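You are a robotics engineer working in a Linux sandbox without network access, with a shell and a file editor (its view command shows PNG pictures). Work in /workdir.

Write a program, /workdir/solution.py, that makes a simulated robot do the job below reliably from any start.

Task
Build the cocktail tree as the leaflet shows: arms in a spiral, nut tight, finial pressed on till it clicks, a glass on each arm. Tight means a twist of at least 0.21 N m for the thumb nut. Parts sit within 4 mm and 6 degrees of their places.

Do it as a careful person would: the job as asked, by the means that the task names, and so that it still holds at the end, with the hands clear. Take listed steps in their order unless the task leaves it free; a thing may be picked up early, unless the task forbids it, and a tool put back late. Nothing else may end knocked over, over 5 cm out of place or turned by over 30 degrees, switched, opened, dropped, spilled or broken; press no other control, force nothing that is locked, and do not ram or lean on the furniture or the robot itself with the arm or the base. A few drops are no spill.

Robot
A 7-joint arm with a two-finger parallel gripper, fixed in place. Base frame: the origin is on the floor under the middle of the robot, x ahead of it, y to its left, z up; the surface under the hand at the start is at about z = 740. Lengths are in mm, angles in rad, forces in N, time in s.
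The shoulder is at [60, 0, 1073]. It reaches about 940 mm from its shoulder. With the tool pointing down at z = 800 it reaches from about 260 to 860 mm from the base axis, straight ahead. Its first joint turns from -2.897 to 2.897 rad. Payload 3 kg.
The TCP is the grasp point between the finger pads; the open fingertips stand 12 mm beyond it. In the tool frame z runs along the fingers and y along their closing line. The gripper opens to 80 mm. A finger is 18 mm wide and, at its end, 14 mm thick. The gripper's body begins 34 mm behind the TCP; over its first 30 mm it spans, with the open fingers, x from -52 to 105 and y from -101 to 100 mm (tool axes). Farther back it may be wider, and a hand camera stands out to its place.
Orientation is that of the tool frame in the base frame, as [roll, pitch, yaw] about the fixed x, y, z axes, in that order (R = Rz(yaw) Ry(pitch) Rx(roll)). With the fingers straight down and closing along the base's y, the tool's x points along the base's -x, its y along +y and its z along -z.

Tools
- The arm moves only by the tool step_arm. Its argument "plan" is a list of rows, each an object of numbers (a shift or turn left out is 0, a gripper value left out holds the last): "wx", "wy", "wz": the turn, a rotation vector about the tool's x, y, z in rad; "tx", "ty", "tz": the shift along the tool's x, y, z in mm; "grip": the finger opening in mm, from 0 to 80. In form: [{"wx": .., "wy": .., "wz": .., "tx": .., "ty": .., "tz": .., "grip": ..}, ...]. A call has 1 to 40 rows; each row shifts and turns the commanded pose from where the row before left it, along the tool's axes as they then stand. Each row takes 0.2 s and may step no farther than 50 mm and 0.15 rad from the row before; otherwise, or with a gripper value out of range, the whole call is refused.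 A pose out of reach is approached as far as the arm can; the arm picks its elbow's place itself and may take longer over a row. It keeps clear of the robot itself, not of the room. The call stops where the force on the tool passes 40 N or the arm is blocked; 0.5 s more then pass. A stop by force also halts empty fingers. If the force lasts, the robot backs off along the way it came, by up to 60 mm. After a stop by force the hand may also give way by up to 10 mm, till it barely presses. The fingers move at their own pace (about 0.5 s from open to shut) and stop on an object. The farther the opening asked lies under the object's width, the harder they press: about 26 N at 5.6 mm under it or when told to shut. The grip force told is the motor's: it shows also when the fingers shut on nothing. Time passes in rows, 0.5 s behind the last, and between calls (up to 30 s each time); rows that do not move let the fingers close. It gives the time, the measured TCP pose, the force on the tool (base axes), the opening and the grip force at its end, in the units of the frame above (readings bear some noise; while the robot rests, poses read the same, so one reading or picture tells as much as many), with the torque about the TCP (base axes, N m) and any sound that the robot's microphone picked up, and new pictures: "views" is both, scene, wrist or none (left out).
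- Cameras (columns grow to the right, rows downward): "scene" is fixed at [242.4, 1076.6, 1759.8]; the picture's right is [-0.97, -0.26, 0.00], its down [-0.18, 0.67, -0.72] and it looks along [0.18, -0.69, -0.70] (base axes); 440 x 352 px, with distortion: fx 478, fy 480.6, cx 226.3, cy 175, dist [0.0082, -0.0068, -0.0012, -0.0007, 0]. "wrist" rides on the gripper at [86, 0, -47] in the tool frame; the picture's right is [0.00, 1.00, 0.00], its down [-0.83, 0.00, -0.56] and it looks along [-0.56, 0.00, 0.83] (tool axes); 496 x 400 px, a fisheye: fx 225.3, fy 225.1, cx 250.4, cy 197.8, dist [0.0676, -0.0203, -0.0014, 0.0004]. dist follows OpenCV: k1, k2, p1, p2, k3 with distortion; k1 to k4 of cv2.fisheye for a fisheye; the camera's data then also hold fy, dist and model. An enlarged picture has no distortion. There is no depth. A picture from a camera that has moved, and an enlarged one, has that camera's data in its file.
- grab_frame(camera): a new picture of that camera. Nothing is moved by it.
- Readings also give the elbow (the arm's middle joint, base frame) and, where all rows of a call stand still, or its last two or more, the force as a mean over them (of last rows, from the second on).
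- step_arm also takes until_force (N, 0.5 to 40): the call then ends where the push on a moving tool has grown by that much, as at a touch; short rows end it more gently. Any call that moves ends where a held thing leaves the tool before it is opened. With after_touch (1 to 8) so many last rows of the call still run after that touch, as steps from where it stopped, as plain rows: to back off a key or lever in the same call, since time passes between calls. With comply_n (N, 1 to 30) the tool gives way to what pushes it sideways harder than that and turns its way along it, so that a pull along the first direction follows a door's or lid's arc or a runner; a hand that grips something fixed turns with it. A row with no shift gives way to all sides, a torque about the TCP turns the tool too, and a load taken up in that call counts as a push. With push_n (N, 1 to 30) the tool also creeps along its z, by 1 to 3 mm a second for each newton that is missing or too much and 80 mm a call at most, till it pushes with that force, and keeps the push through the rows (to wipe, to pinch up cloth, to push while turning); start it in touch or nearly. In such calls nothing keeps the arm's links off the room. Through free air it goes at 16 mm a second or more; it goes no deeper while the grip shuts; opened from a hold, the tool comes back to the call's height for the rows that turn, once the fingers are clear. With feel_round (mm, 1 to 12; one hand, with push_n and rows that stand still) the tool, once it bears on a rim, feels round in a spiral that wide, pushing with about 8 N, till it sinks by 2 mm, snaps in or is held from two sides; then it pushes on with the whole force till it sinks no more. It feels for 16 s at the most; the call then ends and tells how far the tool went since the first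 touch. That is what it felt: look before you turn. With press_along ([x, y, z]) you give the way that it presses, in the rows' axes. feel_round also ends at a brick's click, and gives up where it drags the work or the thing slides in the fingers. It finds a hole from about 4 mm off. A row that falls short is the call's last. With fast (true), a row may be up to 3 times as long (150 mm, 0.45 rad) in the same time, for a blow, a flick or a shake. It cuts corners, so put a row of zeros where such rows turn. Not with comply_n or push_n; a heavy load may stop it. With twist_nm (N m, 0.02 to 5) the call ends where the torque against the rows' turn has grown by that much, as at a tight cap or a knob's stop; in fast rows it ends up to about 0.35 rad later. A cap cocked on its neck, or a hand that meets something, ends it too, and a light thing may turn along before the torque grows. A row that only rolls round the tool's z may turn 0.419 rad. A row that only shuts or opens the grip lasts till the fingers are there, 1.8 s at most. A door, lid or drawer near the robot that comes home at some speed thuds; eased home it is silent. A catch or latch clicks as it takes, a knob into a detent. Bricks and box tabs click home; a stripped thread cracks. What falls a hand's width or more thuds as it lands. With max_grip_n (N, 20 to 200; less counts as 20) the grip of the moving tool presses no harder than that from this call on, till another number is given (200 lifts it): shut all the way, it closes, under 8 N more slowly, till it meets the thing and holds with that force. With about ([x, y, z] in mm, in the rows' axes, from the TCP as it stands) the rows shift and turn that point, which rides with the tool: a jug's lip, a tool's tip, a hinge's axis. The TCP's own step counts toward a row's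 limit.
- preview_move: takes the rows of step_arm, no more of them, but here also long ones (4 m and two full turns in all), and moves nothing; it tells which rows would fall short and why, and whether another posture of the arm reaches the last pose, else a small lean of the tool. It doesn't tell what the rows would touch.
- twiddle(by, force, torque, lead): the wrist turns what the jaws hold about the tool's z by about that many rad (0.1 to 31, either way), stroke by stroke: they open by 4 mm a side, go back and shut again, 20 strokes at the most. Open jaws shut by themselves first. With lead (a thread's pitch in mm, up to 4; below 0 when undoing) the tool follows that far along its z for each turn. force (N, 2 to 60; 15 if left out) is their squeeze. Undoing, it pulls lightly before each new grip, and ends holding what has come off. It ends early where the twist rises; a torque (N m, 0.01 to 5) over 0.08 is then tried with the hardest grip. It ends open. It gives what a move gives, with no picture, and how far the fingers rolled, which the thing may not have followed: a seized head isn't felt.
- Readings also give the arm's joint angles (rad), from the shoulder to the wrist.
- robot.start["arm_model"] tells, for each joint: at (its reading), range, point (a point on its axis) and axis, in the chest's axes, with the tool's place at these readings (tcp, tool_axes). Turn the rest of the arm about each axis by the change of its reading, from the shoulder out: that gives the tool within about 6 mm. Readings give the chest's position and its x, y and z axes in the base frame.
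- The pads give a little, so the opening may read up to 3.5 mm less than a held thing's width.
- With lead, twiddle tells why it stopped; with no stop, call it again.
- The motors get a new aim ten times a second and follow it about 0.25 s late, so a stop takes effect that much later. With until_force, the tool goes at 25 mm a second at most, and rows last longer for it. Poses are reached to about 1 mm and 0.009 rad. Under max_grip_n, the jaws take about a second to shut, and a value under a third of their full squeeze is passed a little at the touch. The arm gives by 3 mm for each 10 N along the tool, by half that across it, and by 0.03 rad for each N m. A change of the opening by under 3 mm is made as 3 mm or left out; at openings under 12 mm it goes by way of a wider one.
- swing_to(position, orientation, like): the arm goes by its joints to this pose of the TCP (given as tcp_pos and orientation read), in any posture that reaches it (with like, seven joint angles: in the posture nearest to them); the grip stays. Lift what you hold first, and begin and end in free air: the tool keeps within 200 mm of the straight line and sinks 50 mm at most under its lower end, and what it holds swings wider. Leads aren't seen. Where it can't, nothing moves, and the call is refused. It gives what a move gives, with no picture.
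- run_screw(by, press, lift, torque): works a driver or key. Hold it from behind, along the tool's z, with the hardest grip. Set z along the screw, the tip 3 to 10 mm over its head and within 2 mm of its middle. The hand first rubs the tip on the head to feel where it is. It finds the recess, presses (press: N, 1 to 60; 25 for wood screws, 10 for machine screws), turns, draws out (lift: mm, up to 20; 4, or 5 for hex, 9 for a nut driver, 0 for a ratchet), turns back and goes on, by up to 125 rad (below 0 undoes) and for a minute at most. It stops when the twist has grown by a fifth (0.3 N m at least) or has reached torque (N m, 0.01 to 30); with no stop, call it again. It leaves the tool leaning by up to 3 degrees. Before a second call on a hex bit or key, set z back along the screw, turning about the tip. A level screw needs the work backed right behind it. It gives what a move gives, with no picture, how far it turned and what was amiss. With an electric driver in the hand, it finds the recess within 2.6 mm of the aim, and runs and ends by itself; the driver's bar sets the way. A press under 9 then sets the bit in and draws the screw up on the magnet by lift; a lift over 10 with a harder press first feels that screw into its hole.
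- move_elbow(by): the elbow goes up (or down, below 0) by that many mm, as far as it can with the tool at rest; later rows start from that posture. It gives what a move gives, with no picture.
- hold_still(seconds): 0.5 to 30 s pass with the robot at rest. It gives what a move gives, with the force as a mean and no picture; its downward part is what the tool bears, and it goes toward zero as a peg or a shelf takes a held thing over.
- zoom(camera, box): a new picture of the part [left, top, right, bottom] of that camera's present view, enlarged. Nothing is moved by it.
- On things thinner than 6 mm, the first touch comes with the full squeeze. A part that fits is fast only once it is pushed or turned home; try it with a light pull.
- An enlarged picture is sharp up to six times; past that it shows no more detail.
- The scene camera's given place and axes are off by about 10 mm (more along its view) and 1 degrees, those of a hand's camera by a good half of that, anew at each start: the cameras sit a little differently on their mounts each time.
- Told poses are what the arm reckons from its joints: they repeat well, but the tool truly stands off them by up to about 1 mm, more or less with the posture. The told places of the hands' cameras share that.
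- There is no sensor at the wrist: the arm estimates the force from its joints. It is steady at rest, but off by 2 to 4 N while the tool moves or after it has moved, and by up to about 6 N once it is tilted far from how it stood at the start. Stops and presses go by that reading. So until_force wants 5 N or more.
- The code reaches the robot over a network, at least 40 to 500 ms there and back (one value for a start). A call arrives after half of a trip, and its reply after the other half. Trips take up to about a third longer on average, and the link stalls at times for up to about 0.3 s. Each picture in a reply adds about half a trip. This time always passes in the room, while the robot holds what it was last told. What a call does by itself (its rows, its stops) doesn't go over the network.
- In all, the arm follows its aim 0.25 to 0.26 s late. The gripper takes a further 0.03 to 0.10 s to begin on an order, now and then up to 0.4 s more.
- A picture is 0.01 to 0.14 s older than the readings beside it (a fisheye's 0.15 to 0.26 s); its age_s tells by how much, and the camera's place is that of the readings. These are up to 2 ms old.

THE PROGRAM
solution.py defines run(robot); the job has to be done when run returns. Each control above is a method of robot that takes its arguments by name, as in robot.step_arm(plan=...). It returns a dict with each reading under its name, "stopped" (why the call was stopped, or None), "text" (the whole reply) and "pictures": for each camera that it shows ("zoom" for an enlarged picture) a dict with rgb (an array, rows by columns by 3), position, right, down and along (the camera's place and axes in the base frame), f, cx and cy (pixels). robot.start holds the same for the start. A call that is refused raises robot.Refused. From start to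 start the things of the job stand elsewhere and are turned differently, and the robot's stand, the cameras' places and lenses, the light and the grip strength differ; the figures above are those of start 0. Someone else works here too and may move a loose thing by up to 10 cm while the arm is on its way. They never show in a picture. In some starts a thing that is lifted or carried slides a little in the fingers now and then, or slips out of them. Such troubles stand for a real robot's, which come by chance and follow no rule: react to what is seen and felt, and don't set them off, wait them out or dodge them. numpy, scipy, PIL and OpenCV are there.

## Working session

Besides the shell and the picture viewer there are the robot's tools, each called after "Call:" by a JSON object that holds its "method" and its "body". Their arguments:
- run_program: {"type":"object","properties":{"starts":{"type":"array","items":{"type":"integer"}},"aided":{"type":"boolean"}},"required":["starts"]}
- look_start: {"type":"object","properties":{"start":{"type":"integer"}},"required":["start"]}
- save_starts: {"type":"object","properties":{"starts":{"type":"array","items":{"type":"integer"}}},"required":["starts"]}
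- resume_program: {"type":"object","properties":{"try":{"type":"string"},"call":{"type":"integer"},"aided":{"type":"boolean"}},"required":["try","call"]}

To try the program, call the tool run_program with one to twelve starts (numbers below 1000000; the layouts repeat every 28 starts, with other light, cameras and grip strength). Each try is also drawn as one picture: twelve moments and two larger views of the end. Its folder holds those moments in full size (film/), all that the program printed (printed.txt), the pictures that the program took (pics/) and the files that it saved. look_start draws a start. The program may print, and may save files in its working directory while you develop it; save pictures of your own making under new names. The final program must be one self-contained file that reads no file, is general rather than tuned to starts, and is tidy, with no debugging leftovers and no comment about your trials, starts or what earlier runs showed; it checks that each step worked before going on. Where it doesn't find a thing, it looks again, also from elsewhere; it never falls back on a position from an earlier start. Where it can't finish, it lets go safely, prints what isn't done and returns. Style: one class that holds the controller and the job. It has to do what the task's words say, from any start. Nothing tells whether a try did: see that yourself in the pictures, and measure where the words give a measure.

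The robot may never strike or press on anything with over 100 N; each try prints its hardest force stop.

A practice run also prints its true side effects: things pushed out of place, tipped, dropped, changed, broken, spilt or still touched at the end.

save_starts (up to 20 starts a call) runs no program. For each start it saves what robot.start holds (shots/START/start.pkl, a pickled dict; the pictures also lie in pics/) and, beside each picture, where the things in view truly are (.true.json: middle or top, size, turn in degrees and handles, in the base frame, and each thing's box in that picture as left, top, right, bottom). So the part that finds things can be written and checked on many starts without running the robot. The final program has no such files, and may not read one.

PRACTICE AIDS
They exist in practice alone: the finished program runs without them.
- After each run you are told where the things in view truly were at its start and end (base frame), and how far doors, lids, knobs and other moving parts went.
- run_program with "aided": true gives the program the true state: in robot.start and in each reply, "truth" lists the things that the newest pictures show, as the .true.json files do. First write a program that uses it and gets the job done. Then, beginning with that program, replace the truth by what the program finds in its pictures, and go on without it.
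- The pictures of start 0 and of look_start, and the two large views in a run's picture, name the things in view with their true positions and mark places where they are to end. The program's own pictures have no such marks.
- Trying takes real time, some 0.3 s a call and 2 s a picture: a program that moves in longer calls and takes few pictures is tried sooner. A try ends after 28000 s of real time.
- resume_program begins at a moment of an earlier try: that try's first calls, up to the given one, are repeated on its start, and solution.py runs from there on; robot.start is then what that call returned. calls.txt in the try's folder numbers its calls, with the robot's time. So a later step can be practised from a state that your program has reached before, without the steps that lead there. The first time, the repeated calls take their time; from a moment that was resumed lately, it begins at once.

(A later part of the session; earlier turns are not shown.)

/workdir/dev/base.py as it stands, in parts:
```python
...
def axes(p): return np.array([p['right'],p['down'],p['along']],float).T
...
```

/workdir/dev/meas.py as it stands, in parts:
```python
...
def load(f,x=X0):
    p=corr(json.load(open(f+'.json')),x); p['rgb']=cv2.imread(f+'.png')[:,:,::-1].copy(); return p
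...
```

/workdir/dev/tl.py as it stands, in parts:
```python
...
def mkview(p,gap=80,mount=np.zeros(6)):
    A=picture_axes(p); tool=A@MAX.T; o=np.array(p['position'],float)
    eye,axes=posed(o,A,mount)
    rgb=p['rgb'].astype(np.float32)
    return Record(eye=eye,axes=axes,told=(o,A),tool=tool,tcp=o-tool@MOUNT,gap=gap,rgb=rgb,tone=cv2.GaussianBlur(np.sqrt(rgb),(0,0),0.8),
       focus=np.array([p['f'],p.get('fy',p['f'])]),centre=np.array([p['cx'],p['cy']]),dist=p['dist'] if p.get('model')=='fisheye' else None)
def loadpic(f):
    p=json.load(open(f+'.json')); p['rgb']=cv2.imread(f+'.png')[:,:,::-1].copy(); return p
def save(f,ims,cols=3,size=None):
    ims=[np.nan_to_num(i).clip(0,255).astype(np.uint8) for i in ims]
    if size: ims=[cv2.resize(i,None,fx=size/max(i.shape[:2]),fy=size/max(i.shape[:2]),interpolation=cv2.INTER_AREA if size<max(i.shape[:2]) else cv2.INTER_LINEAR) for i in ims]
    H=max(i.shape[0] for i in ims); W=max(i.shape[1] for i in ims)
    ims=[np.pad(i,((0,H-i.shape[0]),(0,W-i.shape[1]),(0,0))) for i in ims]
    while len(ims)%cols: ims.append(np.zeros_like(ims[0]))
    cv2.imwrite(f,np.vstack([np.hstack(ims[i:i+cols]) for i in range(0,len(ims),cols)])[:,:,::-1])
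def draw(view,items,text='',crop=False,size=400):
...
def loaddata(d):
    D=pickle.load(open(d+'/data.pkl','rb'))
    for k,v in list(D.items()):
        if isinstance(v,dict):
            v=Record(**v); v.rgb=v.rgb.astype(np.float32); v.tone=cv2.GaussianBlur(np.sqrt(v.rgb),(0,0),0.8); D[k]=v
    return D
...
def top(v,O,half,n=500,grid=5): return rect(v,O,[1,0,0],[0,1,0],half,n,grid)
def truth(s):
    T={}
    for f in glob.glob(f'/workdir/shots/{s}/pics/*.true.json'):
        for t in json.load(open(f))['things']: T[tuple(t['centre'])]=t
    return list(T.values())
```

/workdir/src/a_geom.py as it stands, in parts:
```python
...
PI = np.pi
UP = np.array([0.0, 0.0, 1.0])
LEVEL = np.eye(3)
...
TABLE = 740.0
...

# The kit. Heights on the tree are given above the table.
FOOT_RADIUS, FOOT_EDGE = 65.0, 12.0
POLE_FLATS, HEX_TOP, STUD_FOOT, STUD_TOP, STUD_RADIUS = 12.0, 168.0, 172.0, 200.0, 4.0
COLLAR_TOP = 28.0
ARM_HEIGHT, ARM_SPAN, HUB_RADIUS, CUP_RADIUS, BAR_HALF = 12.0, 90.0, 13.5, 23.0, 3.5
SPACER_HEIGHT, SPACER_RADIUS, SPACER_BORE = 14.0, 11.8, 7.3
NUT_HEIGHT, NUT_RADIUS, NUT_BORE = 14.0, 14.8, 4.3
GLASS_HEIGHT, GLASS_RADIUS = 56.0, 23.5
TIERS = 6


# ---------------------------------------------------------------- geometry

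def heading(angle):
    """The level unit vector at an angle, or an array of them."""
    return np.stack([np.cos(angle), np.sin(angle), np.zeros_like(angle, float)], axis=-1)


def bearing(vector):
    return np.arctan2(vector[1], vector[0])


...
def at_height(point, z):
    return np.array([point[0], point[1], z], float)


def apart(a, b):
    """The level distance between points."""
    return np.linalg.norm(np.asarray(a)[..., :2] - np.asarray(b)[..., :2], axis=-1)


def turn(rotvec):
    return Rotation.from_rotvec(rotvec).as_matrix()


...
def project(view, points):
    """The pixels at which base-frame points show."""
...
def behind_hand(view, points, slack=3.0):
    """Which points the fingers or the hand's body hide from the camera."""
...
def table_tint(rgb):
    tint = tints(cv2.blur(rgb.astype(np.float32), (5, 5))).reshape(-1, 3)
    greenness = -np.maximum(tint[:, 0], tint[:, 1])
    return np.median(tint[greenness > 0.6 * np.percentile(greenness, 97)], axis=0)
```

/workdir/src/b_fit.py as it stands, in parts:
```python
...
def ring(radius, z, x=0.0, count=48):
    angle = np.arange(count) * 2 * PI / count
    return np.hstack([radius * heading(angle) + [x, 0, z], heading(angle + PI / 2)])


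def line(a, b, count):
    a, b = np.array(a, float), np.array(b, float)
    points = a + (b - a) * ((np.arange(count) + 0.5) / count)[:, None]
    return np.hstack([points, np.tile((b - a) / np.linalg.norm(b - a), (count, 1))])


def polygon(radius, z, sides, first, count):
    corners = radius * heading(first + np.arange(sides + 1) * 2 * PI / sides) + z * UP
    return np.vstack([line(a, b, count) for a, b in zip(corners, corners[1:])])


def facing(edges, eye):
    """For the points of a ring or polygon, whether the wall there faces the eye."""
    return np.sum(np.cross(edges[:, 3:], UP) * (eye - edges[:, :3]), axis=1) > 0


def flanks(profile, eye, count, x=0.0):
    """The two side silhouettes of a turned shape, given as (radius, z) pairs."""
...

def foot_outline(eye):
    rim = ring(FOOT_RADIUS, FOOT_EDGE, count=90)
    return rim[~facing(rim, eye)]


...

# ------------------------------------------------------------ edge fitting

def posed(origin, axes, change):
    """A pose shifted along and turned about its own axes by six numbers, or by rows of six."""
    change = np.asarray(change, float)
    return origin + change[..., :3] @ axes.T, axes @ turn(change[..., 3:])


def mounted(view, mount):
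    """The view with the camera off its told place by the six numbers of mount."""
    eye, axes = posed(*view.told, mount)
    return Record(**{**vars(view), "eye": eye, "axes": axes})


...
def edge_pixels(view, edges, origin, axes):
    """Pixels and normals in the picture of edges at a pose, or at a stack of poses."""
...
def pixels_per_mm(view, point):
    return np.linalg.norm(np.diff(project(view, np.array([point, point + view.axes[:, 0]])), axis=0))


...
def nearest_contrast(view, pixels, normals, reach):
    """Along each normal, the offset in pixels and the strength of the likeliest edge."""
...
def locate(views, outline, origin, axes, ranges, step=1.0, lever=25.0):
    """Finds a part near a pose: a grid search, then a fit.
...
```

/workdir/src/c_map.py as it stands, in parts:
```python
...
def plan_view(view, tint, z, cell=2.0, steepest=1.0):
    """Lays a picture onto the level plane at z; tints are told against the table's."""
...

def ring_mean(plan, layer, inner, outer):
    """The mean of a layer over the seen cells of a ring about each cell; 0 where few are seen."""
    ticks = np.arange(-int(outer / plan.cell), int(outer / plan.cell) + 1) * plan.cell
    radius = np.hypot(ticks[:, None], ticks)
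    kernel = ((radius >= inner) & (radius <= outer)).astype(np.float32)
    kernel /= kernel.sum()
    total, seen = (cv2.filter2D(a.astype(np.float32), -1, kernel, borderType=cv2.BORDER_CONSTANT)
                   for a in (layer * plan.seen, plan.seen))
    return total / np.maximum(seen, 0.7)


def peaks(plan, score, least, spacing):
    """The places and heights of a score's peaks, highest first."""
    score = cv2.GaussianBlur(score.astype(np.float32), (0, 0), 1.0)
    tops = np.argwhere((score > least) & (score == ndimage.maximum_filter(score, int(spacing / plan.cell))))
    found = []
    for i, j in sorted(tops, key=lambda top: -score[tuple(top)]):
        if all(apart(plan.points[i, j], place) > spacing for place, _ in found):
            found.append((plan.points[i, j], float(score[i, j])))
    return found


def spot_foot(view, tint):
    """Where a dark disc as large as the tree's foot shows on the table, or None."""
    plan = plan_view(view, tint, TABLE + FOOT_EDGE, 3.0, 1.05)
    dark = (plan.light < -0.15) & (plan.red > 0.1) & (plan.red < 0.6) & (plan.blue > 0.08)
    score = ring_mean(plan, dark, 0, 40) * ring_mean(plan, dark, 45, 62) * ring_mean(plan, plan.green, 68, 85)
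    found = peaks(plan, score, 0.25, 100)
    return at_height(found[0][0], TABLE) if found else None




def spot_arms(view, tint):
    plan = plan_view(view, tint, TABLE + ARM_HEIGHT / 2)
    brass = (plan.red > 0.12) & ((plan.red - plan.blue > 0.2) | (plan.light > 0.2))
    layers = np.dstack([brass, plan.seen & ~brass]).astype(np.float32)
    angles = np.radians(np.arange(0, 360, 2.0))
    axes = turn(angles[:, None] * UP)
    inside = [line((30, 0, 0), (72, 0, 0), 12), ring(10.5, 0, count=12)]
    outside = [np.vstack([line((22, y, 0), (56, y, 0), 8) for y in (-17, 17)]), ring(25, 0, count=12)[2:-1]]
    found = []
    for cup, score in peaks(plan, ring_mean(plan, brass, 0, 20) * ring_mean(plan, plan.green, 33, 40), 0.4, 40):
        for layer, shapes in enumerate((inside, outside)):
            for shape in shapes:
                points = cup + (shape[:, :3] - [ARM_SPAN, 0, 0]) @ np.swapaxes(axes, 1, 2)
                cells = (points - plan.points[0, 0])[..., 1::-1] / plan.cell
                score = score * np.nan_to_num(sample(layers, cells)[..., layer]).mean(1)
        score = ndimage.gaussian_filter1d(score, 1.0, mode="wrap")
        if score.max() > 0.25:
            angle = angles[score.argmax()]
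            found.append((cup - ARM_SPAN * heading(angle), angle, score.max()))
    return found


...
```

```bash
cd /workdir && python3 - <<'EOF'
s=open('src/c_map.py').read()
i=s.index('def ring_mean'); j=s.index('def spot_arms')
s=s[:i]+'''def ring_mean(plan, layer, inner, outer):
    """The mean of a layer over the seen cells of a ring about each cell."""
    ticks = np.arange(-int(outer / plan.cell), int(outer / plan.cell) + 1) * plan.cell
    radius = np.hypot(ticks[:, None], ticks)
    kernel = ((radius >= inner) & (radius <= outer)).astype(np.float32)
    kernel /= kernel.sum()
    total, seen = (cv2.filter2D(a.astype(np.float32), -1, kernel, borderType=cv2.BORDER_CONSTANT)
                   for a in (layer * plan.seen, plan.seen))
    return total / np.maximum(seen, 0.7)


def layer_at(plan, layer, points):
    cells = np.round((points - plan.points[0, 0])[..., :2] / plan.cell).astype(int).clip(0, len(layer) - 1)
    return layer[cells[..., 0], cells[..., 1]]


def all_round(plan, layer, inner, outer, place):
    """The mean of a layer over the worse half of the twelve sectors of a ring."""
    spokes = heading(np.arange(48) * PI / 24)[:, None] * np.linspace(inner, outer, 5)[:, None]
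    return np.sort(layer_at(plan, layer, place + spokes).reshape(12, -1).mean(1))[:6].mean()


def spot_rings(plan, rings, spacing):
    """Places, with a score from 0 to 1, where each (layer, inner, outer) ring is filled."""
    score = np.prod([ring_mean(plan, *band) for band in rings], axis=0)
    score = cv2.GaussianBlur(score, (0, 0), 1.0)
    tops = np.argwhere((score > 0.25) & (score == ndimage.maximum_filter(score, int(spacing / plan.cell))))
    places = [plan.points[i, j] for i, j in tops]
    found = [(at_height(p, TABLE), np.prod([all_round(plan, *band, p) for band in rings])) for p in places]
    return sorted(found, key=lambda item: -item[1])


def spot_foot(view, tint):
    """Where a dark disc as large as the tree's foot shows on the table, or None."""
    plan = plan_view(view, tint, TABLE + FOOT_EDGE, 3.0, 1.05)
    dark = (plan.light < -0.15) & (plan.red > 0.1) & (plan.red < 0.6) & (plan.blue > 0.08)
    found = spot_rings(plan, [(dark, 0, 40), (dark, 45, 60), (plan.green, 72, 85)], 100)
    return found[0][0] if found and found[0][1] > 0.05 else None


def spot_arms(plan):
    """The hubs, angles and scores of the arms that lie in a plan view."""
    brass = plan.seen & (plan.red > 0.12) & ((plan.red - plan.blue > 0.2) | (plan.light > 0.2))
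    other = plan.seen & ~brass
    angles = np.radians(np.arange(0, 360, 2.0))
    shapes = [(brass, line((30, 0, 0), (72, 0, 0), 12)), (brass, ring(10.5, 0, count=12)),
              (other, np.vstack([line((22, y, 0), (56, y, 0), 8) for y in (-17, 17)])),
              (other, ring(25, 0, count=12)[2:-1])]
    found = []
    for cup, score in spot_rings(plan, [(brass, 0, 19), (other, 34, 40)], 40):
        for layer, shape in shapes:
            points = cup + (shape[:, :3] - [ARM_SPAN, 0, 0]) @ turn(-angles[:, None] * UP)
            score = score * layer_at(plan, layer, points).mean(1)
        score = ndimage.gaussian_filter1d(score, 1.0, mode="wrap")
        angle = angles[score.argmax()]
        found.append((cup - ARM_SPAN * heading(angle), score.max(), angle))
    return found


def columns_of(part):
    """Upright cylinders that hold a part, as rows of x, y, radius and top."""
    if part.kind != "arm":
        radius, height = BULK[part.kind]
        return np.array([[*part.place[:2], radius, part.place[2] + height]])
    steps = ((0, HUB_RADIUS), (20, 6), (30, 6), (40, 6), (50, 6), (60, 6), (ARM_SPAN, CUP_RADIUS))
    return np.array([[*(part.place + along * heading(part.angle))[:2], radius, part.place[2] + ARM_HEIGHT]
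                     for along, radius in steps])


def screened(eye, point, columns, slack):
    """Whether one of the columns holds a point or stands between it and the eye."""
    sight = point + np.linspace(0, 1, 120)[:, None, None] * (eye - point)
    return bool(np.any((apart(sight, columns) < columns[:, 2] + slack) & (sight[..., 2] < columns[:, 3] + slack)))


def spot_parts(view, tint, tree):
    """The loose parts that a wide picture shows on the table, beside the columns of the tree."""
    low = plan_view(view, tint, TABLE + 8)
    high = plan_view(view, tint, TABLE + GLASS_HEIGHT - 4)
    grey = (low.red > 0.1) & (low.red < 0.55) & (low.blue > 0.06) & (low.light > -0.6)
    orange = (low.red > 0.65) & (low.red + low.blue > 0.45)
    marked = (high.light < -0.17) | (high.red > 0.15)
    candidates = {
        "arm": spot_arms(low),
        "finial": spot_rings(low, [(orange, 0, 13), (low.seen & ~orange, 29, 36)], 40),
        "glass": spot_rings(high, [(marked, 19, 22.5), (~marked, 0, 12), (high.green, 30, 38)], 40),
        "nut": spot_rings(low, [(grey, 6, 12), (low.green, 23, 29)], 26),
        "spacer": spot_rings(low, [(low.light < -0.4, 3, 10), (low.green & (low.light > -0.5), 22, 28)], 20)}
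    parts, columns = [], tree
    for kind, found in candidates.items():
        for place, score, *angle in found:
            part = Record(kind=kind, place=place, angle=sum(angle), score=score, slant=apart(place, view.eye))
            middle = place + (BULK[kind][1] - 5) * UP
            if score > LEAST and not screened(view.eye, middle, columns, 6.0):
                parts.append(part)
                columns = np.vstack([columns, columns_of(part)])
    return parts
'''
open('src/c_map.py','w').write(s)
s=open('src/a_geom.py').read()
s=s.replace("TIERS = 6\n","""TIERS = 6
BULK = {"arm": (CUP_RADIUS, ARM_HEIGHT), "spacer": (SPACER_RADIUS, SPACER_HEIGHT), "nut": (NUT_RADIUS, NUT_HEIGHT),
        "finial": (24.0, 30.0), "glass": (GLASS_RADIUS, GLASS_HEIGHT)}
LEAST = 0.1
""")
open('src/a_geom.py','w').write(s)
EOF
cat > t.py <<'EOF'
exec(open('dev/tl.py').read())
import time,collections
C=pickle.load(open('dev/cal.pkl','rb'))
R=collections.defaultdict(list)
for s in C:
    D=loaddata(f'runs/010_start{s}'); m,f=C[s]; T=truth(s); G=[]
    tree=np.array([[*f[:2],65,760],[*f[:2],8,940]])
    for k in('sur0','sur1','sur2','sur3','wide0','wide4'):
        v=mounted(D[k],m); t=time.time(); P=spot_parts(v,D['tint'],tree); dt=time.time()-t
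        for p in P:
            c=p.place+49.5*heading(p.angle)*(p.kind=='arm')
            for g in G:
                if g[0]==p.kind and apart(g[1],c)<15: g[2].append(p.score); break
            else: G.append([p.kind,c,[p.score]])
    print('start',s,round(dt,2))
    for kind in BULK:
        gs=sorted([g for g in G if g[0]==kind],key=lambda g:-max(g[2]))
        print('  ',kind,' '.join(('' if any(apart(t['centre'],g[1])<15 and kind in t['name'] for t in T) else '?')+'%.2f-%.2fx%d'%(max(g[2]),min(g[2]),len(g[2])) for g in gs[:9]),len(gs))
n=0
for s in range(20):
    p=pickle.load(open(f'shots/{s}/start.pkl','rb')); w=p['pictures']['wrist']; n+=spot_foot(mkview(w),table_tint(w['rgb'])) is not None
print(n)
EOF
python3 t.py
```

```text
start 0 0.4
   arm 0.89-0.44x3 0.88-0.88x1 0.85-0.85x1 0.85-0.13x5 0.83-0.28x4 0.62-0.62x1 ?0.24-0.24x1 ?0.12-0.12x1 ?0.12-0.12x1 10
   spacer 1.00-1.00x5 1.00-1.00x4 1.00-0.99x5 1.00-0.25x2 0.99-0.81x2 ?0.20-0.20x1 ?0.16-0.16x1 ?0.16-0.16x1 ?0.15-0.15x1 10
   nut ?1.00-1.00x1 ?0.69-0.69x1 ?0.20-0.20x1 ?0.16-0.16x1 4
   finial  0
   glass 0.84-0.63x2 0.84-0.84x1 0.78-0.11x2 0.72-0.69x3 0.56-0.56x1 ?0.46-0.46x1 6
start 1 0.4
   arm 0.88-0.79x4 0.88-0.83x3 0.86-0.78x2 0.86-0.82x3 0.84-0.84x1 0.84-0.84x1 ?0.16-0.16x1 ?0.16-0.16x1 ?0.15-0.15x1 14
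   spacer 1.00-0.99x4 1.00-0.53x2 1.00-0.99x3 1.00-1.00x1 0.97-0.24x2 ?0.22-0.22x1 ?0.19-0.19x1 7
   nut ?1.00-0.32x3 ?0.27-0.13x2 2
   finial ?0.32-0.32x1 1
   glass 0.89-0.29x3 0.83-0.67x3 0.83-0.81x2 0.81-0.81x1 0.76-0.68x2 ?0.62-0.62x2 6
start 2 0.35
   arm 0.86-0.16x4 0.85-0.28x2 0.84-0.79x3 0.83-0.36x3 0.83-0.65x3 0.83-0.83x1 ?0.18-0.18x1 ?0.16-0.16x1 ?0.12-0.12x1 13
   spacer 1.00-0.28x5 1.00-0.69x5 1.00-0.99x3 0.99-0.99x1 0.97-0.97x1 ?0.13-0.13x1 6
   nut ?1.00-1.00x4 ?0.18-0.18x1 2
   finial  0
   glass ?0.87-0.16x5 0.84-0.64x3 0.83-0.83x1 0.82-0.72x2 0.71-0.53x2 0.40-0.17x2 6
start 3 0.37
   arm 0.88-0.82x2 0.87-0.31x3 0.85-0.49x3 0.85-0.85x1 0.84-0.79x3 0.84-0.34x3 ?0.11-0.11x1 ?0.11-0.11x1 8
   spacer 1.00-0.43x5 1.00-1.00x5 1.00-0.35x5 1.00-0.10x2 1.00-1.00x1 ?0.27-0.27x1 ?0.20-0.16x2 ?0.13-0.13x1 ?0.13-0.13x1 10
   nut ?1.00-0.91x2 ?0.18-0.18x1 ?0.16-0.16x1 3
   finial  0
   glass 0.88-0.55x3 0.85-0.32x5 0.83-0.55x2 0.80-0.77x2 ?0.79-0.68x2 0.79-0.68x3 ?0.48-0.48x1 7
start 9 0.35
   arm 0.89-0.21x4 0.86-0.82x3 0.86-0.79x2 0.85-0.78x2 0.83-0.75x3 0.81-0.19x2 ?0.21-0.21x1 ?0.18-0.18x1 ?0.12-0.12x1 12
   spacer 1.00-1.00x1 1.00-0.93x5 1.00-1.00x2 0.99-0.39x3 0.99-0.99x2 ?0.30-0.30x1 ?0.28-0.28x1 ?0.20-0.20x1 ?0.16-0.16x1 10
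   nut ?1.00-1.00x4 ?0.36-0.12x4 ?0.13-0.13x1 3
   finial ?0.17-0.17x1 1
   glass 0.91-0.80x2 0.88-0.67x3 ?0.87-0.50x3 0.83-0.24x4 0.80-0.12x2 0.74-0.74x1 6
start 17 0.35
   arm 0.88-0.26x5 0.88-0.83x3 0.85-0.78x2 0.85-0.85x1 0.84-0.56x3 0.83-0.19x3 ?0.26-0.26x1 ?0.19-0.19x1 ?0.12-0.12x1 11
   spacer 1.00-0.98x4 1.00-0.99x3 1.00-0.99x3 1.00-1.00x2 1.00-0.64x2 ?0.16-0.16x1 6
   nut ?0.96-0.48x5 ?0.51-0.36x2 ?0.27-0.27x1 ?0.19-0.19x1 4
   finial  0
   glass 0.84-0.82x2 0.83-0.53x5 0.81-0.77x3 0.79-0.74x3 ?0.69-0.69x1 0.69-0.68x2 6
20
```

```bash
cd /workdir && sed -i 's/^LEAST = 0.1/LEAST = 0.35/' src/a_geom.py && cat > t.py <<'EOF'
exec(open('dev/tl.py').read())
C=pickle.load(open('dev/cal.pkl','rb')); ims=[]
for s in C:
    D=loaddata(f'runs/010_start{s}'); m,f=C[s]; T=truth(s); G=[]
    tree=np.array([[*f[:2],65,760],[*f[:2],8,940]])
    for k in('sur0','sur1','sur2','sur3','wide0','wide4'):
        v=mounted(D[k],m); P=spot_parts(v,D['tint'],tree); low=plan_view(v,D['tint'],748)
        for p in P:
            c=p.place+49.5*heading(p.angle)*(p.kind=='arm')
            if not any(apart(t['centre'],c)<15 and p.kind in t['name'] for t in T) and not any(apart(g,c)<10 for g in G):
                G.append(c); im=top(v,at_height(c,750),60,160,100)
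                cv2.putText(im,f'{s} {p.kind} {p.score:.2f}',(2,12),0,.45,(255,255,0)); ims.append(im)
                if p.kind=='finial': print([float(layer_at(low,l,c+ring(8,0)[:,:3]).mean().round(2)) for l in (low.red,low.blue,low.light)])
save('v/m.png',ims,8)
EOF
python3 t.py
```

```text
(no output)
```

View /workdir/v/m.png

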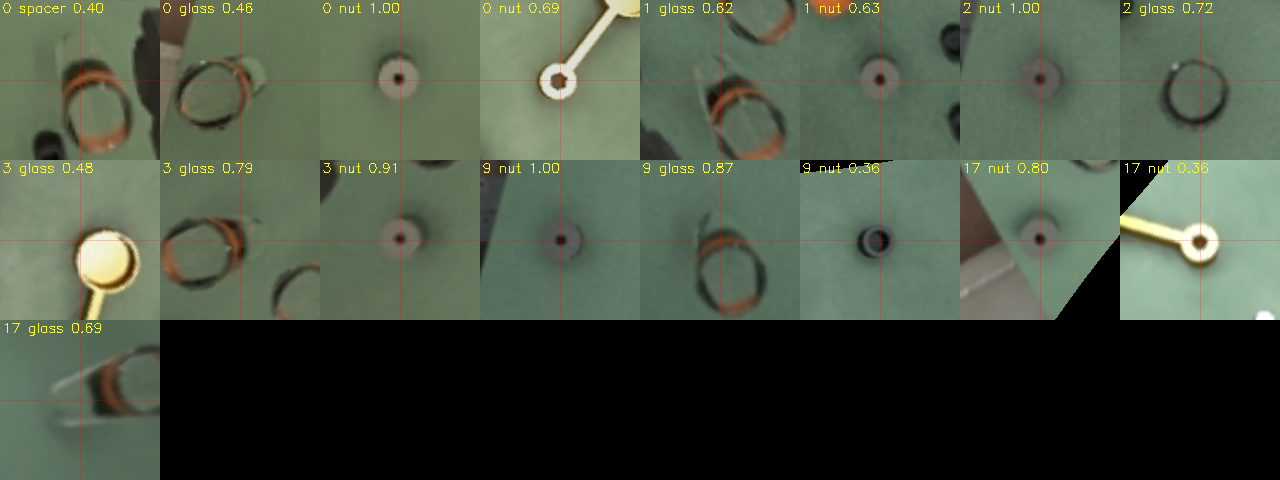

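```bash
cd /workdir && cat > t.py <<'EOF'
exec(open('dev/tl.py').read())
C=pickle.load(open('dev/cal.pkl','rb')); ims=[]
for s in C:
    D=loaddata(f'runs/010_start{s}'); m,f=C[s]; T=truth(s); G=[]
    for k in('sur2','sur3'):
        v=mounted(D[k],m); low=plan_view(v,D['tint'],748)
        sc=ring_mean(low,(low.red+low.blue*.3).clip(0),0,13)*ring_mean(low,low.green,25,35); i,j=np.unravel_index(sc.argmax(),sc.shape); c=low.points[i,j]
        print(s,[np.percentile(layer_at(low,l,c+ring(10,0)[:,:3]),[10,50,90]) for l in (low.red,low.blue,low.light)])
    v=mounted(D['sur0'],m); low=plan_view(v,D['tint'],748); b=[]
    for h,sc,a in spot_arms(low):
        if sc>.5: b.append([np.median(layer_at(low,l,h+90*heading(a)+ring(10,0)[:,:3])) for l in (low.red,low.blue)])
    print('   arms',np.array(b).ravel())
EOF
python3 t.py
```

```text
0 [array([0.67, 0.72, 0.75]), array([-0.58, -0.51, -0.39]), array([-0.14, -0.09,  0.  ])]
0 [array([0.61, 0.74, 0.79]), array([-0.65, -0.55, -0.29]), array([-0.34, -0.16,  0.03])]
   arms [ 0.35 -0.52  0.42 -0.59  0.18 -0.22  0.44 -0.65  0.39 -0.59]
1 [array([0.77, 0.81, 0.83]), array([-0.65, -0.59, -0.47]), array([-0.09, -0.04,  0.  ])]
1 [array([0.75, 0.79, 0.82]), array([-0.62, -0.58, -0.38]), array([-0.17, -0.07,  0.04])]
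   arms [ 0.43 -0.58  0.43 -0.6   0.29 -0.42  0.25 -0.32  0.42 -0.57  0.43 -0.6 ]
2 [array([0.75, 0.8 , 0.82]), array([-0.65, -0.57, -0.35]), array([-0.22, -0.05,  0.16])]
2 [array([0.76, 0.81, 0.87]), array([-0.74, -0.62, -0.41]), array([-0.51, -0.24, -0.01])]
   arms [ 0.25 -0.43  0.18 -0.21  0.25 -0.42  0.42 -0.58  0.39 -0.51]
3 [array([0.74, 0.79, 0.81]), array([-0.68, -0.58, -0.46]), array([-0.15, -0.06,  0.08])]
3 [array([0.18, 0.19, 0.19]), array([0.09, 0.09, 0.1 ]), array([0.05, 0.07, 0.09])]
   arms [ 0.23 -0.37  0.18 -0.21  0.43 -0.64  0.15 -0.07  0.45 -0.69]
9 [array([0.77, 0.79, 0.81]), array([-0.61, -0.55, -0.47]), array([-0.07,  0.  ,  0.07])]
9 [array([0.79, 0.82, 0.83]), array([-0.67, -0.57, -0.46]), array([-0.23, -0.1 ,  0.03])]
   arms [ 0.42 -0.61  0.21  0.    0.23 -0.2   0.31 -0.47  0.42 -0.57  0.49 -0.76]
17 [array([0.73, 0.78, 0.8 ]), array([-0.6 , -0.51, -0.36]), array([-0.22, -0.08,  0.11])]
17 [array([0.76, 0.79, 0.81]), array([-0.61, -0.57, -0.47]), array([-0.15, -0.07, -0.  ])]
   arms [ 0.19  0.07  0.43 -0.59  0.41 -0.56  0.41 -0.56  0.44 -0.63]
```

```bash
cd /workdir && python3 - <<'EOF'
s=open('src/c_map.py').read()
s=s.replace("orange = (low.red > 0.65) & (low.red + low.blue > 0.45)","orange = (low.red > 0.45) & (low.red + 0.45 * low.blue > 0.32)")
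open('src/c_map.py','w').write(s)
s=open('src/a_geom.py').read()
i=s.index('# The kit.'); j=s.index('TIERS = 6')
s=s[:i]+'''# The kit. Heights on the tree are given above the table.
FOOT_RADIUS, FOOT_EDGE, COLLAR_TOP = 65.0, 12.0, 29.0
POLE_FLATS, HEX_TOP, STUD_FOOT, STUD_TOP, STUD_RADIUS = 12.0, 166.5, 171.0, 200.0, 4.0
ARM_HEIGHT, ARM_SPAN, BAR_HALF = 12.0, 90.0, 3.8
HUB_RADIUS, HUB_FLATS, CUP_RADIUS, CUP_BORE, CUP_FLOOR = 13.3, 12.5, 23.0, 21.0, 2.5
SPACER_HEIGHT, SPACER_RADIUS, SPACER_BORE = 14.0, 12.0, 7.5
NUT_HEIGHT, NUT_RADIUS, NUT_BORE = 14.0, 15.0, 4.3
BALL_RADIUS, BALL_HALF, NECK_RADIUS, NECK_TOP, NECK_END, FINIAL_REST = 15.0, 16.5, 9.0, 15.0, 24.0, 0.27
GLASS_HEIGHT, GLASS_RADIUS, GLASS_BASE, BAND_LOW, BAND_HIGH = 56.0, 23.5, 17.5, 46.0, 51.0
'''+s[j:]
open('src/a_geom.py','w').write(s)
s=open('src/b_fit.py').read()
i=s.index('def foot_outline'); j=s.index('# ------------------------------------------------------------ edge fitting')
s=s[:i]+'''def drum(radius, height, eye, x=0.0, count=40):
    """The outer edges of an upright cylinder that is seen from above."""
    bottom = ring(radius, 0, x, count)
    return np.vstack([ring(radius, height, x, count), bottom[facing(bottom, eye)],
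                      flanks([(radius, 0), (radius, height)], eye, 4, x)])


def foot_outline(eye):
    rim = ring(FOOT_RADIUS, FOOT_EDGE, count=90)
    return rim[~facing(rim, eye)]


def stud_outline(eye, bare=22.0):
    shoulder = ring(STUD_RADIUS, STUD_TOP - 2.5, count=24)
    steep = eye[2] - STUD_TOP > 2.5 * np.hypot(eye[0], eye[1])
    return np.vstack([ring(STUD_RADIUS - 1, STUD_TOP, count=20), shoulder[~facing(shoulder, eye) & steep],
                      flanks([(STUD_RADIUS, STUD_TOP - bare), (STUD_RADIUS, STUD_TOP - 2.5)], eye, 12)])


def hexagon_outline(eye):
    edges = polygon(POLE_FLATS / np.sqrt(3), HEX_TOP, 6, PI / 6, 8)
    stud = np.linspace(STUD_FOOT, STUD_TOP - 2.5, 15)[:, None, None] * UP
    sight = eye - edges[:, :3]
    crossing = edges[:, :3] + sight * ((stud[..., 2] - HEX_TOP) / sight[:, 2])[..., None]
    return edges[(apart(crossing, stud) > STUD_RADIUS + 0.15).all(0)]


def arm_outline(eye):
    ends = np.vstack([drum(HUB_RADIUS, ARM_HEIGHT, eye, count=28), drum(CUP_RADIUS, ARM_HEIGHT, eye, ARM_SPAN, 52)])
    at_bar = (np.abs(ends[:, 1]) < BAR_HALF + 1) & (ends[:, 0] > 0) & (ends[:, 0] < ARM_SPAN)
    bar = [(-BAR_HALF, ARM_HEIGHT), (BAR_HALF, ARM_HEIGHT)] + [(np.sign(eye[1]) * BAR_HALF, 0)] * int(abs(eye[1]) > 20)
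    return np.vstack([ends[~at_bar], ring(CUP_BORE, ARM_HEIGHT, ARM_SPAN, 36),
                      polygon(HUB_FLATS / np.sqrt(3), ARM_HEIGHT, 6, PI / 6, 4),
                      *[line((HUB_RADIUS + 1, y, z), (ARM_SPAN - CUP_RADIUS - 1, y, z), 10) for y, z in bar]])


def spacer_outline(eye):
    return np.vstack([drum(SPACER_RADIUS, SPACER_HEIGHT - 0.4, eye), ring(SPACER_BORE + 0.6, SPACER_HEIGHT, count=20)])


def nut_outline(eye):
    top, bottom = (polygon(NUT_RADIUS, z, 12, 0.0, 4) for z in (NUT_HEIGHT, 0))
    return np.vstack([top, bottom[facing(bottom, eye)], ring(NUT_BORE, NUT_HEIGHT, count=20)])


def glass_outline(eye):
    profile = [(GLASS_BASE, 0), (GLASS_RADIUS, GLASS_HEIGHT)]
    base = ring(*profile[0], count=30)
    band = [ring(GLASS_BASE + (GLASS_RADIUS - GLASS_BASE) * z / GLASS_HEIGHT, z) for z in (BAND_LOW, BAND_HIGH)]
    return np.vstack([ring(GLASS_RADIUS, GLASS_HEIGHT - 0.5), *[edge[facing(edge, eye)] for edge in (base, *band)],
                      flanks(profile, eye, 10)])


def finial_outline(eye):
    """The finial's frame has its origin in the ball's middle, and the neck below it."""
    half = np.array([BALL_RADIUS, BALL_RADIUS, BALL_HALF])
    far = np.linalg.norm(eye / half)
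    towards = eye / half / far
    across = np.linalg.svd(towards[None])[2][1:]
    circle = ring(np.sqrt(1 - far ** -2), 0)
    ball = np.hstack([(circle[:, :2] @ across + towards / far) * half, circle[:, 3:5] @ across])
    end = ring(NECK_RADIUS, -NECK_END, count=32)
    below = eye[2] < -NECK_END
    neck = np.vstack([end[facing(end, eye) | below], flanks([(NECK_RADIUS, -NECK_END), (NECK_RADIUS, -NECK_TOP)], eye, 7)])
    sight = neck[:, :3] / half - eye / half
    nearest = np.linalg.norm(np.cross(sight, eye / half), axis=1) / np.linalg.norm(sight, axis=1)
    hidden = (nearest < 1.02) & (np.linalg.norm(sight, axis=1) > far)
    return np.vstack([ball[(ball[:, 2] > 0) | (np.hypot(ball[:, 0], ball[:, 1]) > NECK_RADIUS + 1)], neck[~hidden]])


OUTLINES = {"arm": arm_outline, "spacer": spacer_outline, "nut": nut_outline,
            "finial": finial_outline, "glass": glass_outline}


'''+s[j:]
open('src/b_fit.py','w').write(s)
EOF
cat > t.py <<'EOF'
exec(open('dev/tl.py').read())
import time
C=pickle.load(open('dev/cal.pkl','rb')); m=C[0][0]
L=lambda f,g=80: mkview(loadpic('runs/'+f.replace('/','_start0/pics/')+'_zoom'),g,m)
ims=[]
def go(vs,kind,o,A,r,step=1.5,lever=25):
    t=time.time(); f=locate(vs,OUTLINES[kind],np.array(o,float),A,r,step,lever)
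    print(kind,f.origin,f.axes[:,2],np.degrees(bearing(f.axes[:,0])).round(1),round(f.share,2),round(time.time()-t,2))
    for v in vs: ims.append(draw(v,[(OUTLINES[kind],f.origin,f.axes)],kind,True,400))
    return f
a=np.radians(52); hub=np.array([655,105,740.])-49.5*heading(a)
go([L('005/026'),L('005/028')],'arm',hub,turn(a*UP),[8,8,1,0,0,.12],2,60)
go([L('005/038')],'spacer',[573,-313,740],LEVEL,[8,8,1,0,0,0])
go([L('009/160')],'nut',[435,-528,740],LEVEL,[8,8,1,0,0,.27],1.5,15)
go([L('005/041')],'glass',[647,-388,740],LEVEL,[8,8,1,0,0,0])
A=turn(np.radians(190)*UP)@turn([0,PI/2-.27,0])
go([L('005/033'),L('005/036'),L('005/007')],'finial',[544,-247,755],A,[1,6,6,.4,.09,0],2,20)
v=L('007/010',7.3); R=v.tool; y=bearing(R[:,1])-PI/2
f=go([v],'arm',v.tcp+56*heading(y)-15*UP,turn((y+PI)*UP),[6,1,5,.01,.08,.015],1.5,60); print((f.origin-v.tcp)@turn(y*UP))
v=L('007/028',23); R=v.tool; y=bearing(R[:,1])-PI/2
f=go([v],'spacer',v.tcp-13.5*UP,turn(y*UP),[5,1,5,.01,.05,0],1.5,60); print((f.origin-v.tcp)@turn(y*UP))
save('v/m.png',ims,4)
EOF
python3 t.py
```

```text
arm [623.09  64.2  740.49] [ 0. -0.  1.] 52.1 0.89 0.09
spacer [ 571.76 -313.19  740.11] [ 0. -0.  1.] -0.0 0.74 0.02
nut [ 435.31 -524.65  739.97] [-0.  0.  1.] 22.0 0.83 0.03
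glass [ 645.91 -388.72  739.9 ] [ 0. -0.  1.] -0.0 0.86 0.02
finial [ 542.34 -247.99  758.11] [-0.94 -0.07  0.33] -170.5 0.57 0.07
arm [ 412.38  133.78 1005.71] [0. 0. 1.] -125.1 0.91 0.04
[ 56.26   0.05 -14.88]
spacer [ 331.53  -36.69 1006.67] [-0.01  0.01  1.  ] -68.8 0.85 0.02
[  2.4    0.03 -13.42]
```

View /workdir/v/m.png

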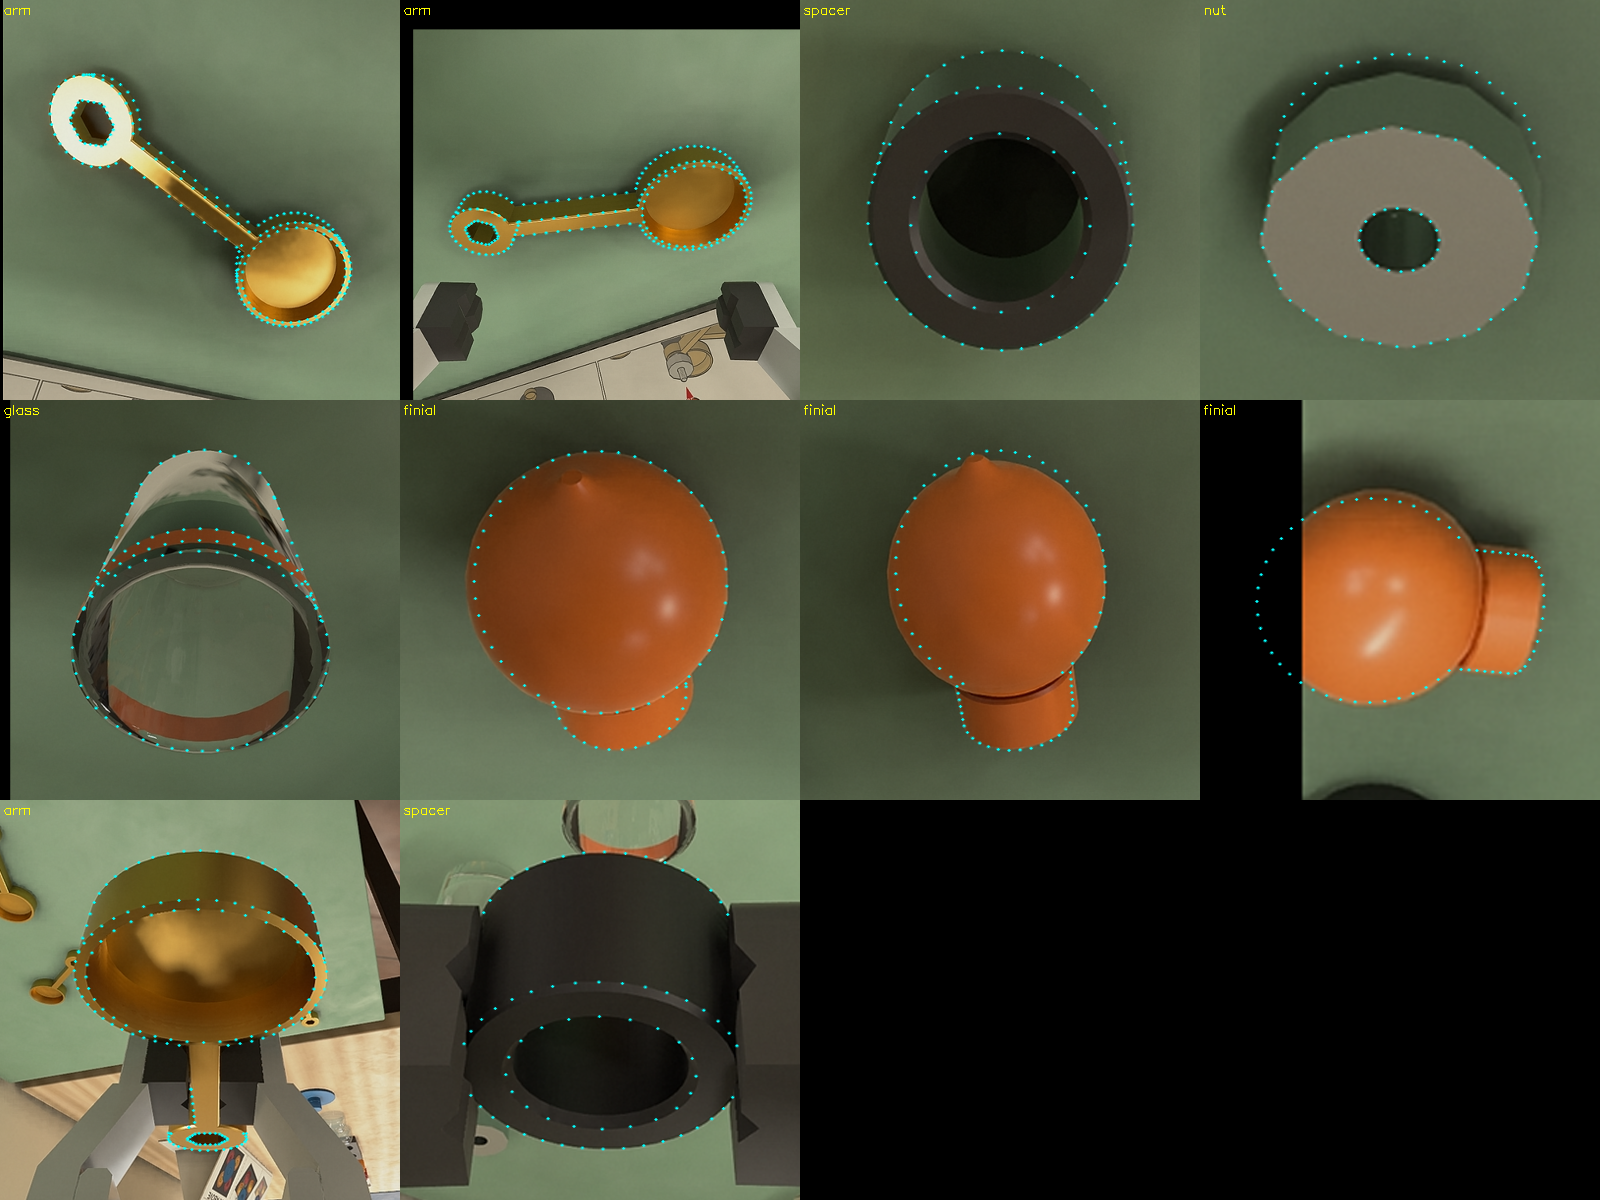

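```bash
cd /workdir && cat >> dev/tl.py <<'EOF'
def fitdims(names,items,reaches=(2,1.5,1,.7,.5,.5,.4,.4),show=True):
    """items: (views, outline, origin, axes, spread6). Gauss-Newton on poses and global dimensions."""
    G=globals(); x=np.array([G[n] for n in names],float); P=[np.zeros(6) for _ in items]; nd=len(names); N=nd+6*len(items)
    def setd(x):
        for n,v in zip(names,x): G[n]=float(v)
    for reach in reaches:
        J=[];r=[];w=[]
        for k,(vs,ol,o,A,sp) in enumerate(items):
            for v in vs:
                setd(x); oo,AA=posed(o,A,P[k]); eye=(v.eye-oo)@AA; e=ol(eye); keep=~behind_hand(v,oo+e[:,:3]@AA.T,0.); 
                sc=pixels_per_mm(v,oo); px,nm=edge_pixels(v,e,oo,AA); off,st=nearest_contrast(v,px,nm,max(reach*sc,2))
                j=np.zeros((len(e),N))
                for i in range(nd):
                    y=x.copy(); y[i]+=1e-4; setd(y); e2=ol(eye)
                    if len(e2)==len(e): j[:,i]=np.sum((project(v,oo+e2[:,:3]@AA.T)-px)*nm,1)/1e-4
                setd(x)
                for i in range(6):
                    o2,A2=posed(o,A,P[k]+1e-5*np.eye(6)[i]); j[:,nd+6*k+i]=np.sum((project(v,o2+e[:,:3]@A2.T)-px)*nm,1)/1e-5
                J.append(j/sc); r.append(off/sc); w.append(keep*st**2/(st**2+.09))
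        J,r,w=map(np.concatenate,(J,r,w)); sp=np.r_[np.full(nd,5.),np.concatenate([np.maximum(i[4],1e-5) for i in items])]
        cur=np.r_[np.zeros(nd),np.concatenate(P)]; d=np.zeros(N); s=max(reach/3,.1)
        for wd in (3,2,1,1):
            W=w/(1+((r-J@d)/(wd*s))**2)/(3*s)**2; H=J.T@(J*W[:,None])+np.diag(sp**-2.); d=np.linalg.solve(H,J.T@(W*r)-cur/sp**2)
        x=x+d[:nd]; P=[p+d[nd+6*k:nd+6*k+6] for k,p in enumerate(P)]
    setd(x)
    if show: print({n:f'{v:.2f}±{e:.2f}' for n,v,e in zip(names,x,np.sqrt(np.diag(np.linalg.inv(H))))})
    return [posed(i[2],i[3],p) for i,p in zip(items,P)]
EOF
cat > t.py <<'EOF'
exec(open('dev/tl.py').read())
C=pickle.load(open('dev/cal.pkl','rb')); m=C[0][0]
L=lambda f,g=80: mkview(loadpic('runs/'+f.replace('/','_start0/pics/')+'_zoom'),g,m)
ims=[]
def go(names,items):
    for it,(o,A) in zip(items,fitdims(names,items)):
        print('  ',o,A[:,2])
        for v in it[0]: ims.append(draw(v,[(it[1],o,A)],'',True,400))
NUT_HEIGHT=11.
go(['NUT_HEIGHT','NUT_RADIUS','NUT_BORE'],[([L('009/160')],nut_outline,np.array([436.5,-527,740.]),turn(np.radians(22)*UP),[5,5,.3,0,0,.2])])
A=turn(np.radians(184)*UP)@turn([0,PI/2-.33,0]); BALL_RADIUS=15.8
go(['BALL_RADIUS','BALL_HALF','NECK_RADIUS','NECK_END'],[([L('005/033'),L('005/036'),L('005/007')],finial_outline,np.array([543.5,-247.5,756.5]),A,[5,5,5,.2,.2,0])])
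go(['GLASS_RADIUS','GLASS_BASE','BAND_LOW','BAND_HIGH'],[([L('005/041')],glass_outline,np.array([645.9,-388.7,740.]),LEVEL,[5,5,.3,0,0,0])])
v=L('007/010',7.3); y=bearing(v.tool[:,1])-PI/2; ims=ims
fitdims(['HUB_RADIUS','HUB_FLATS','CUP_RADIUS','CUP_BORE','ARM_SPAN','BAR_HALF','ARM_HEIGHT'],[([L('005/026'),L('005/028')],arm_outline,np.array([623.1,64.2,740.4]),turn(np.radians(52.1)*UP),[5,5,1,.003,.003,.1]),([v],arm_outline,np.array([412.38,133.78,1005.71]),turn((y+PI)*UP),[5,5,5,.01,.05,.01])])
v=L('007/028',23)
fitdims(['SPACER_RADIUS','SPACER_BORE','SPACER_HEIGHT'],[([L('005/038')],spacer_outline,np.array([571.76,-313.2,740.]),LEVEL,[5,5,.3,0,0,0]),([v],spacer_outline,np.array([331.53,-36.69,1006.67]),LEVEL,[5,5,1,.01,.01,0])])
save('v/m.png',ims,5,320)
EOF
python3 t.py
```

```text
{'NUT_HEIGHT': '10.22±0.25', 'NUT_RADIUS': '15.23±0.07', 'NUT_BORE': '4.34±0.10'}
   [ 436.02 -527.41  740.  ] [ 0. -0.  1.]
{'BALL_RADIUS': '15.88±0.07', 'BALL_HALF': '15.90±0.15', 'NECK_RADIUS': '9.48±0.08', 'NECK_END': '22.29±0.16'}
   [ 543.45 -248.62  756.26] [-0.95 -0.13  0.27]
{'GLASS_RADIUS': '23.48±0.09', 'GLASS_BASE': '17.54±0.15', 'BAND_LOW': '45.65±0.35', 'BAND_HIGH': '51.89±0.33'}
   [ 645.89 -388.71  739.96] [-0. -0.  1.]
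{'HUB_RADIUS': '13.14±0.07', 'HUB_FLATS': '12.45±0.15', 'CUP_RADIUS': '22.91±0.05', 'CUP_BORE': '20.87±0.05', 'ARM_SPAN': '89.90±0.12', 'BAR_HALF': '3.81±0.07', 'ARM_HEIGHT': '11.48±0.10'}
{'SPACER_RADIUS': '11.87±0.07', 'SPACER_BORE': '6.88±0.12', 'SPACER_HEIGHT': '14.59±0.24'}
```

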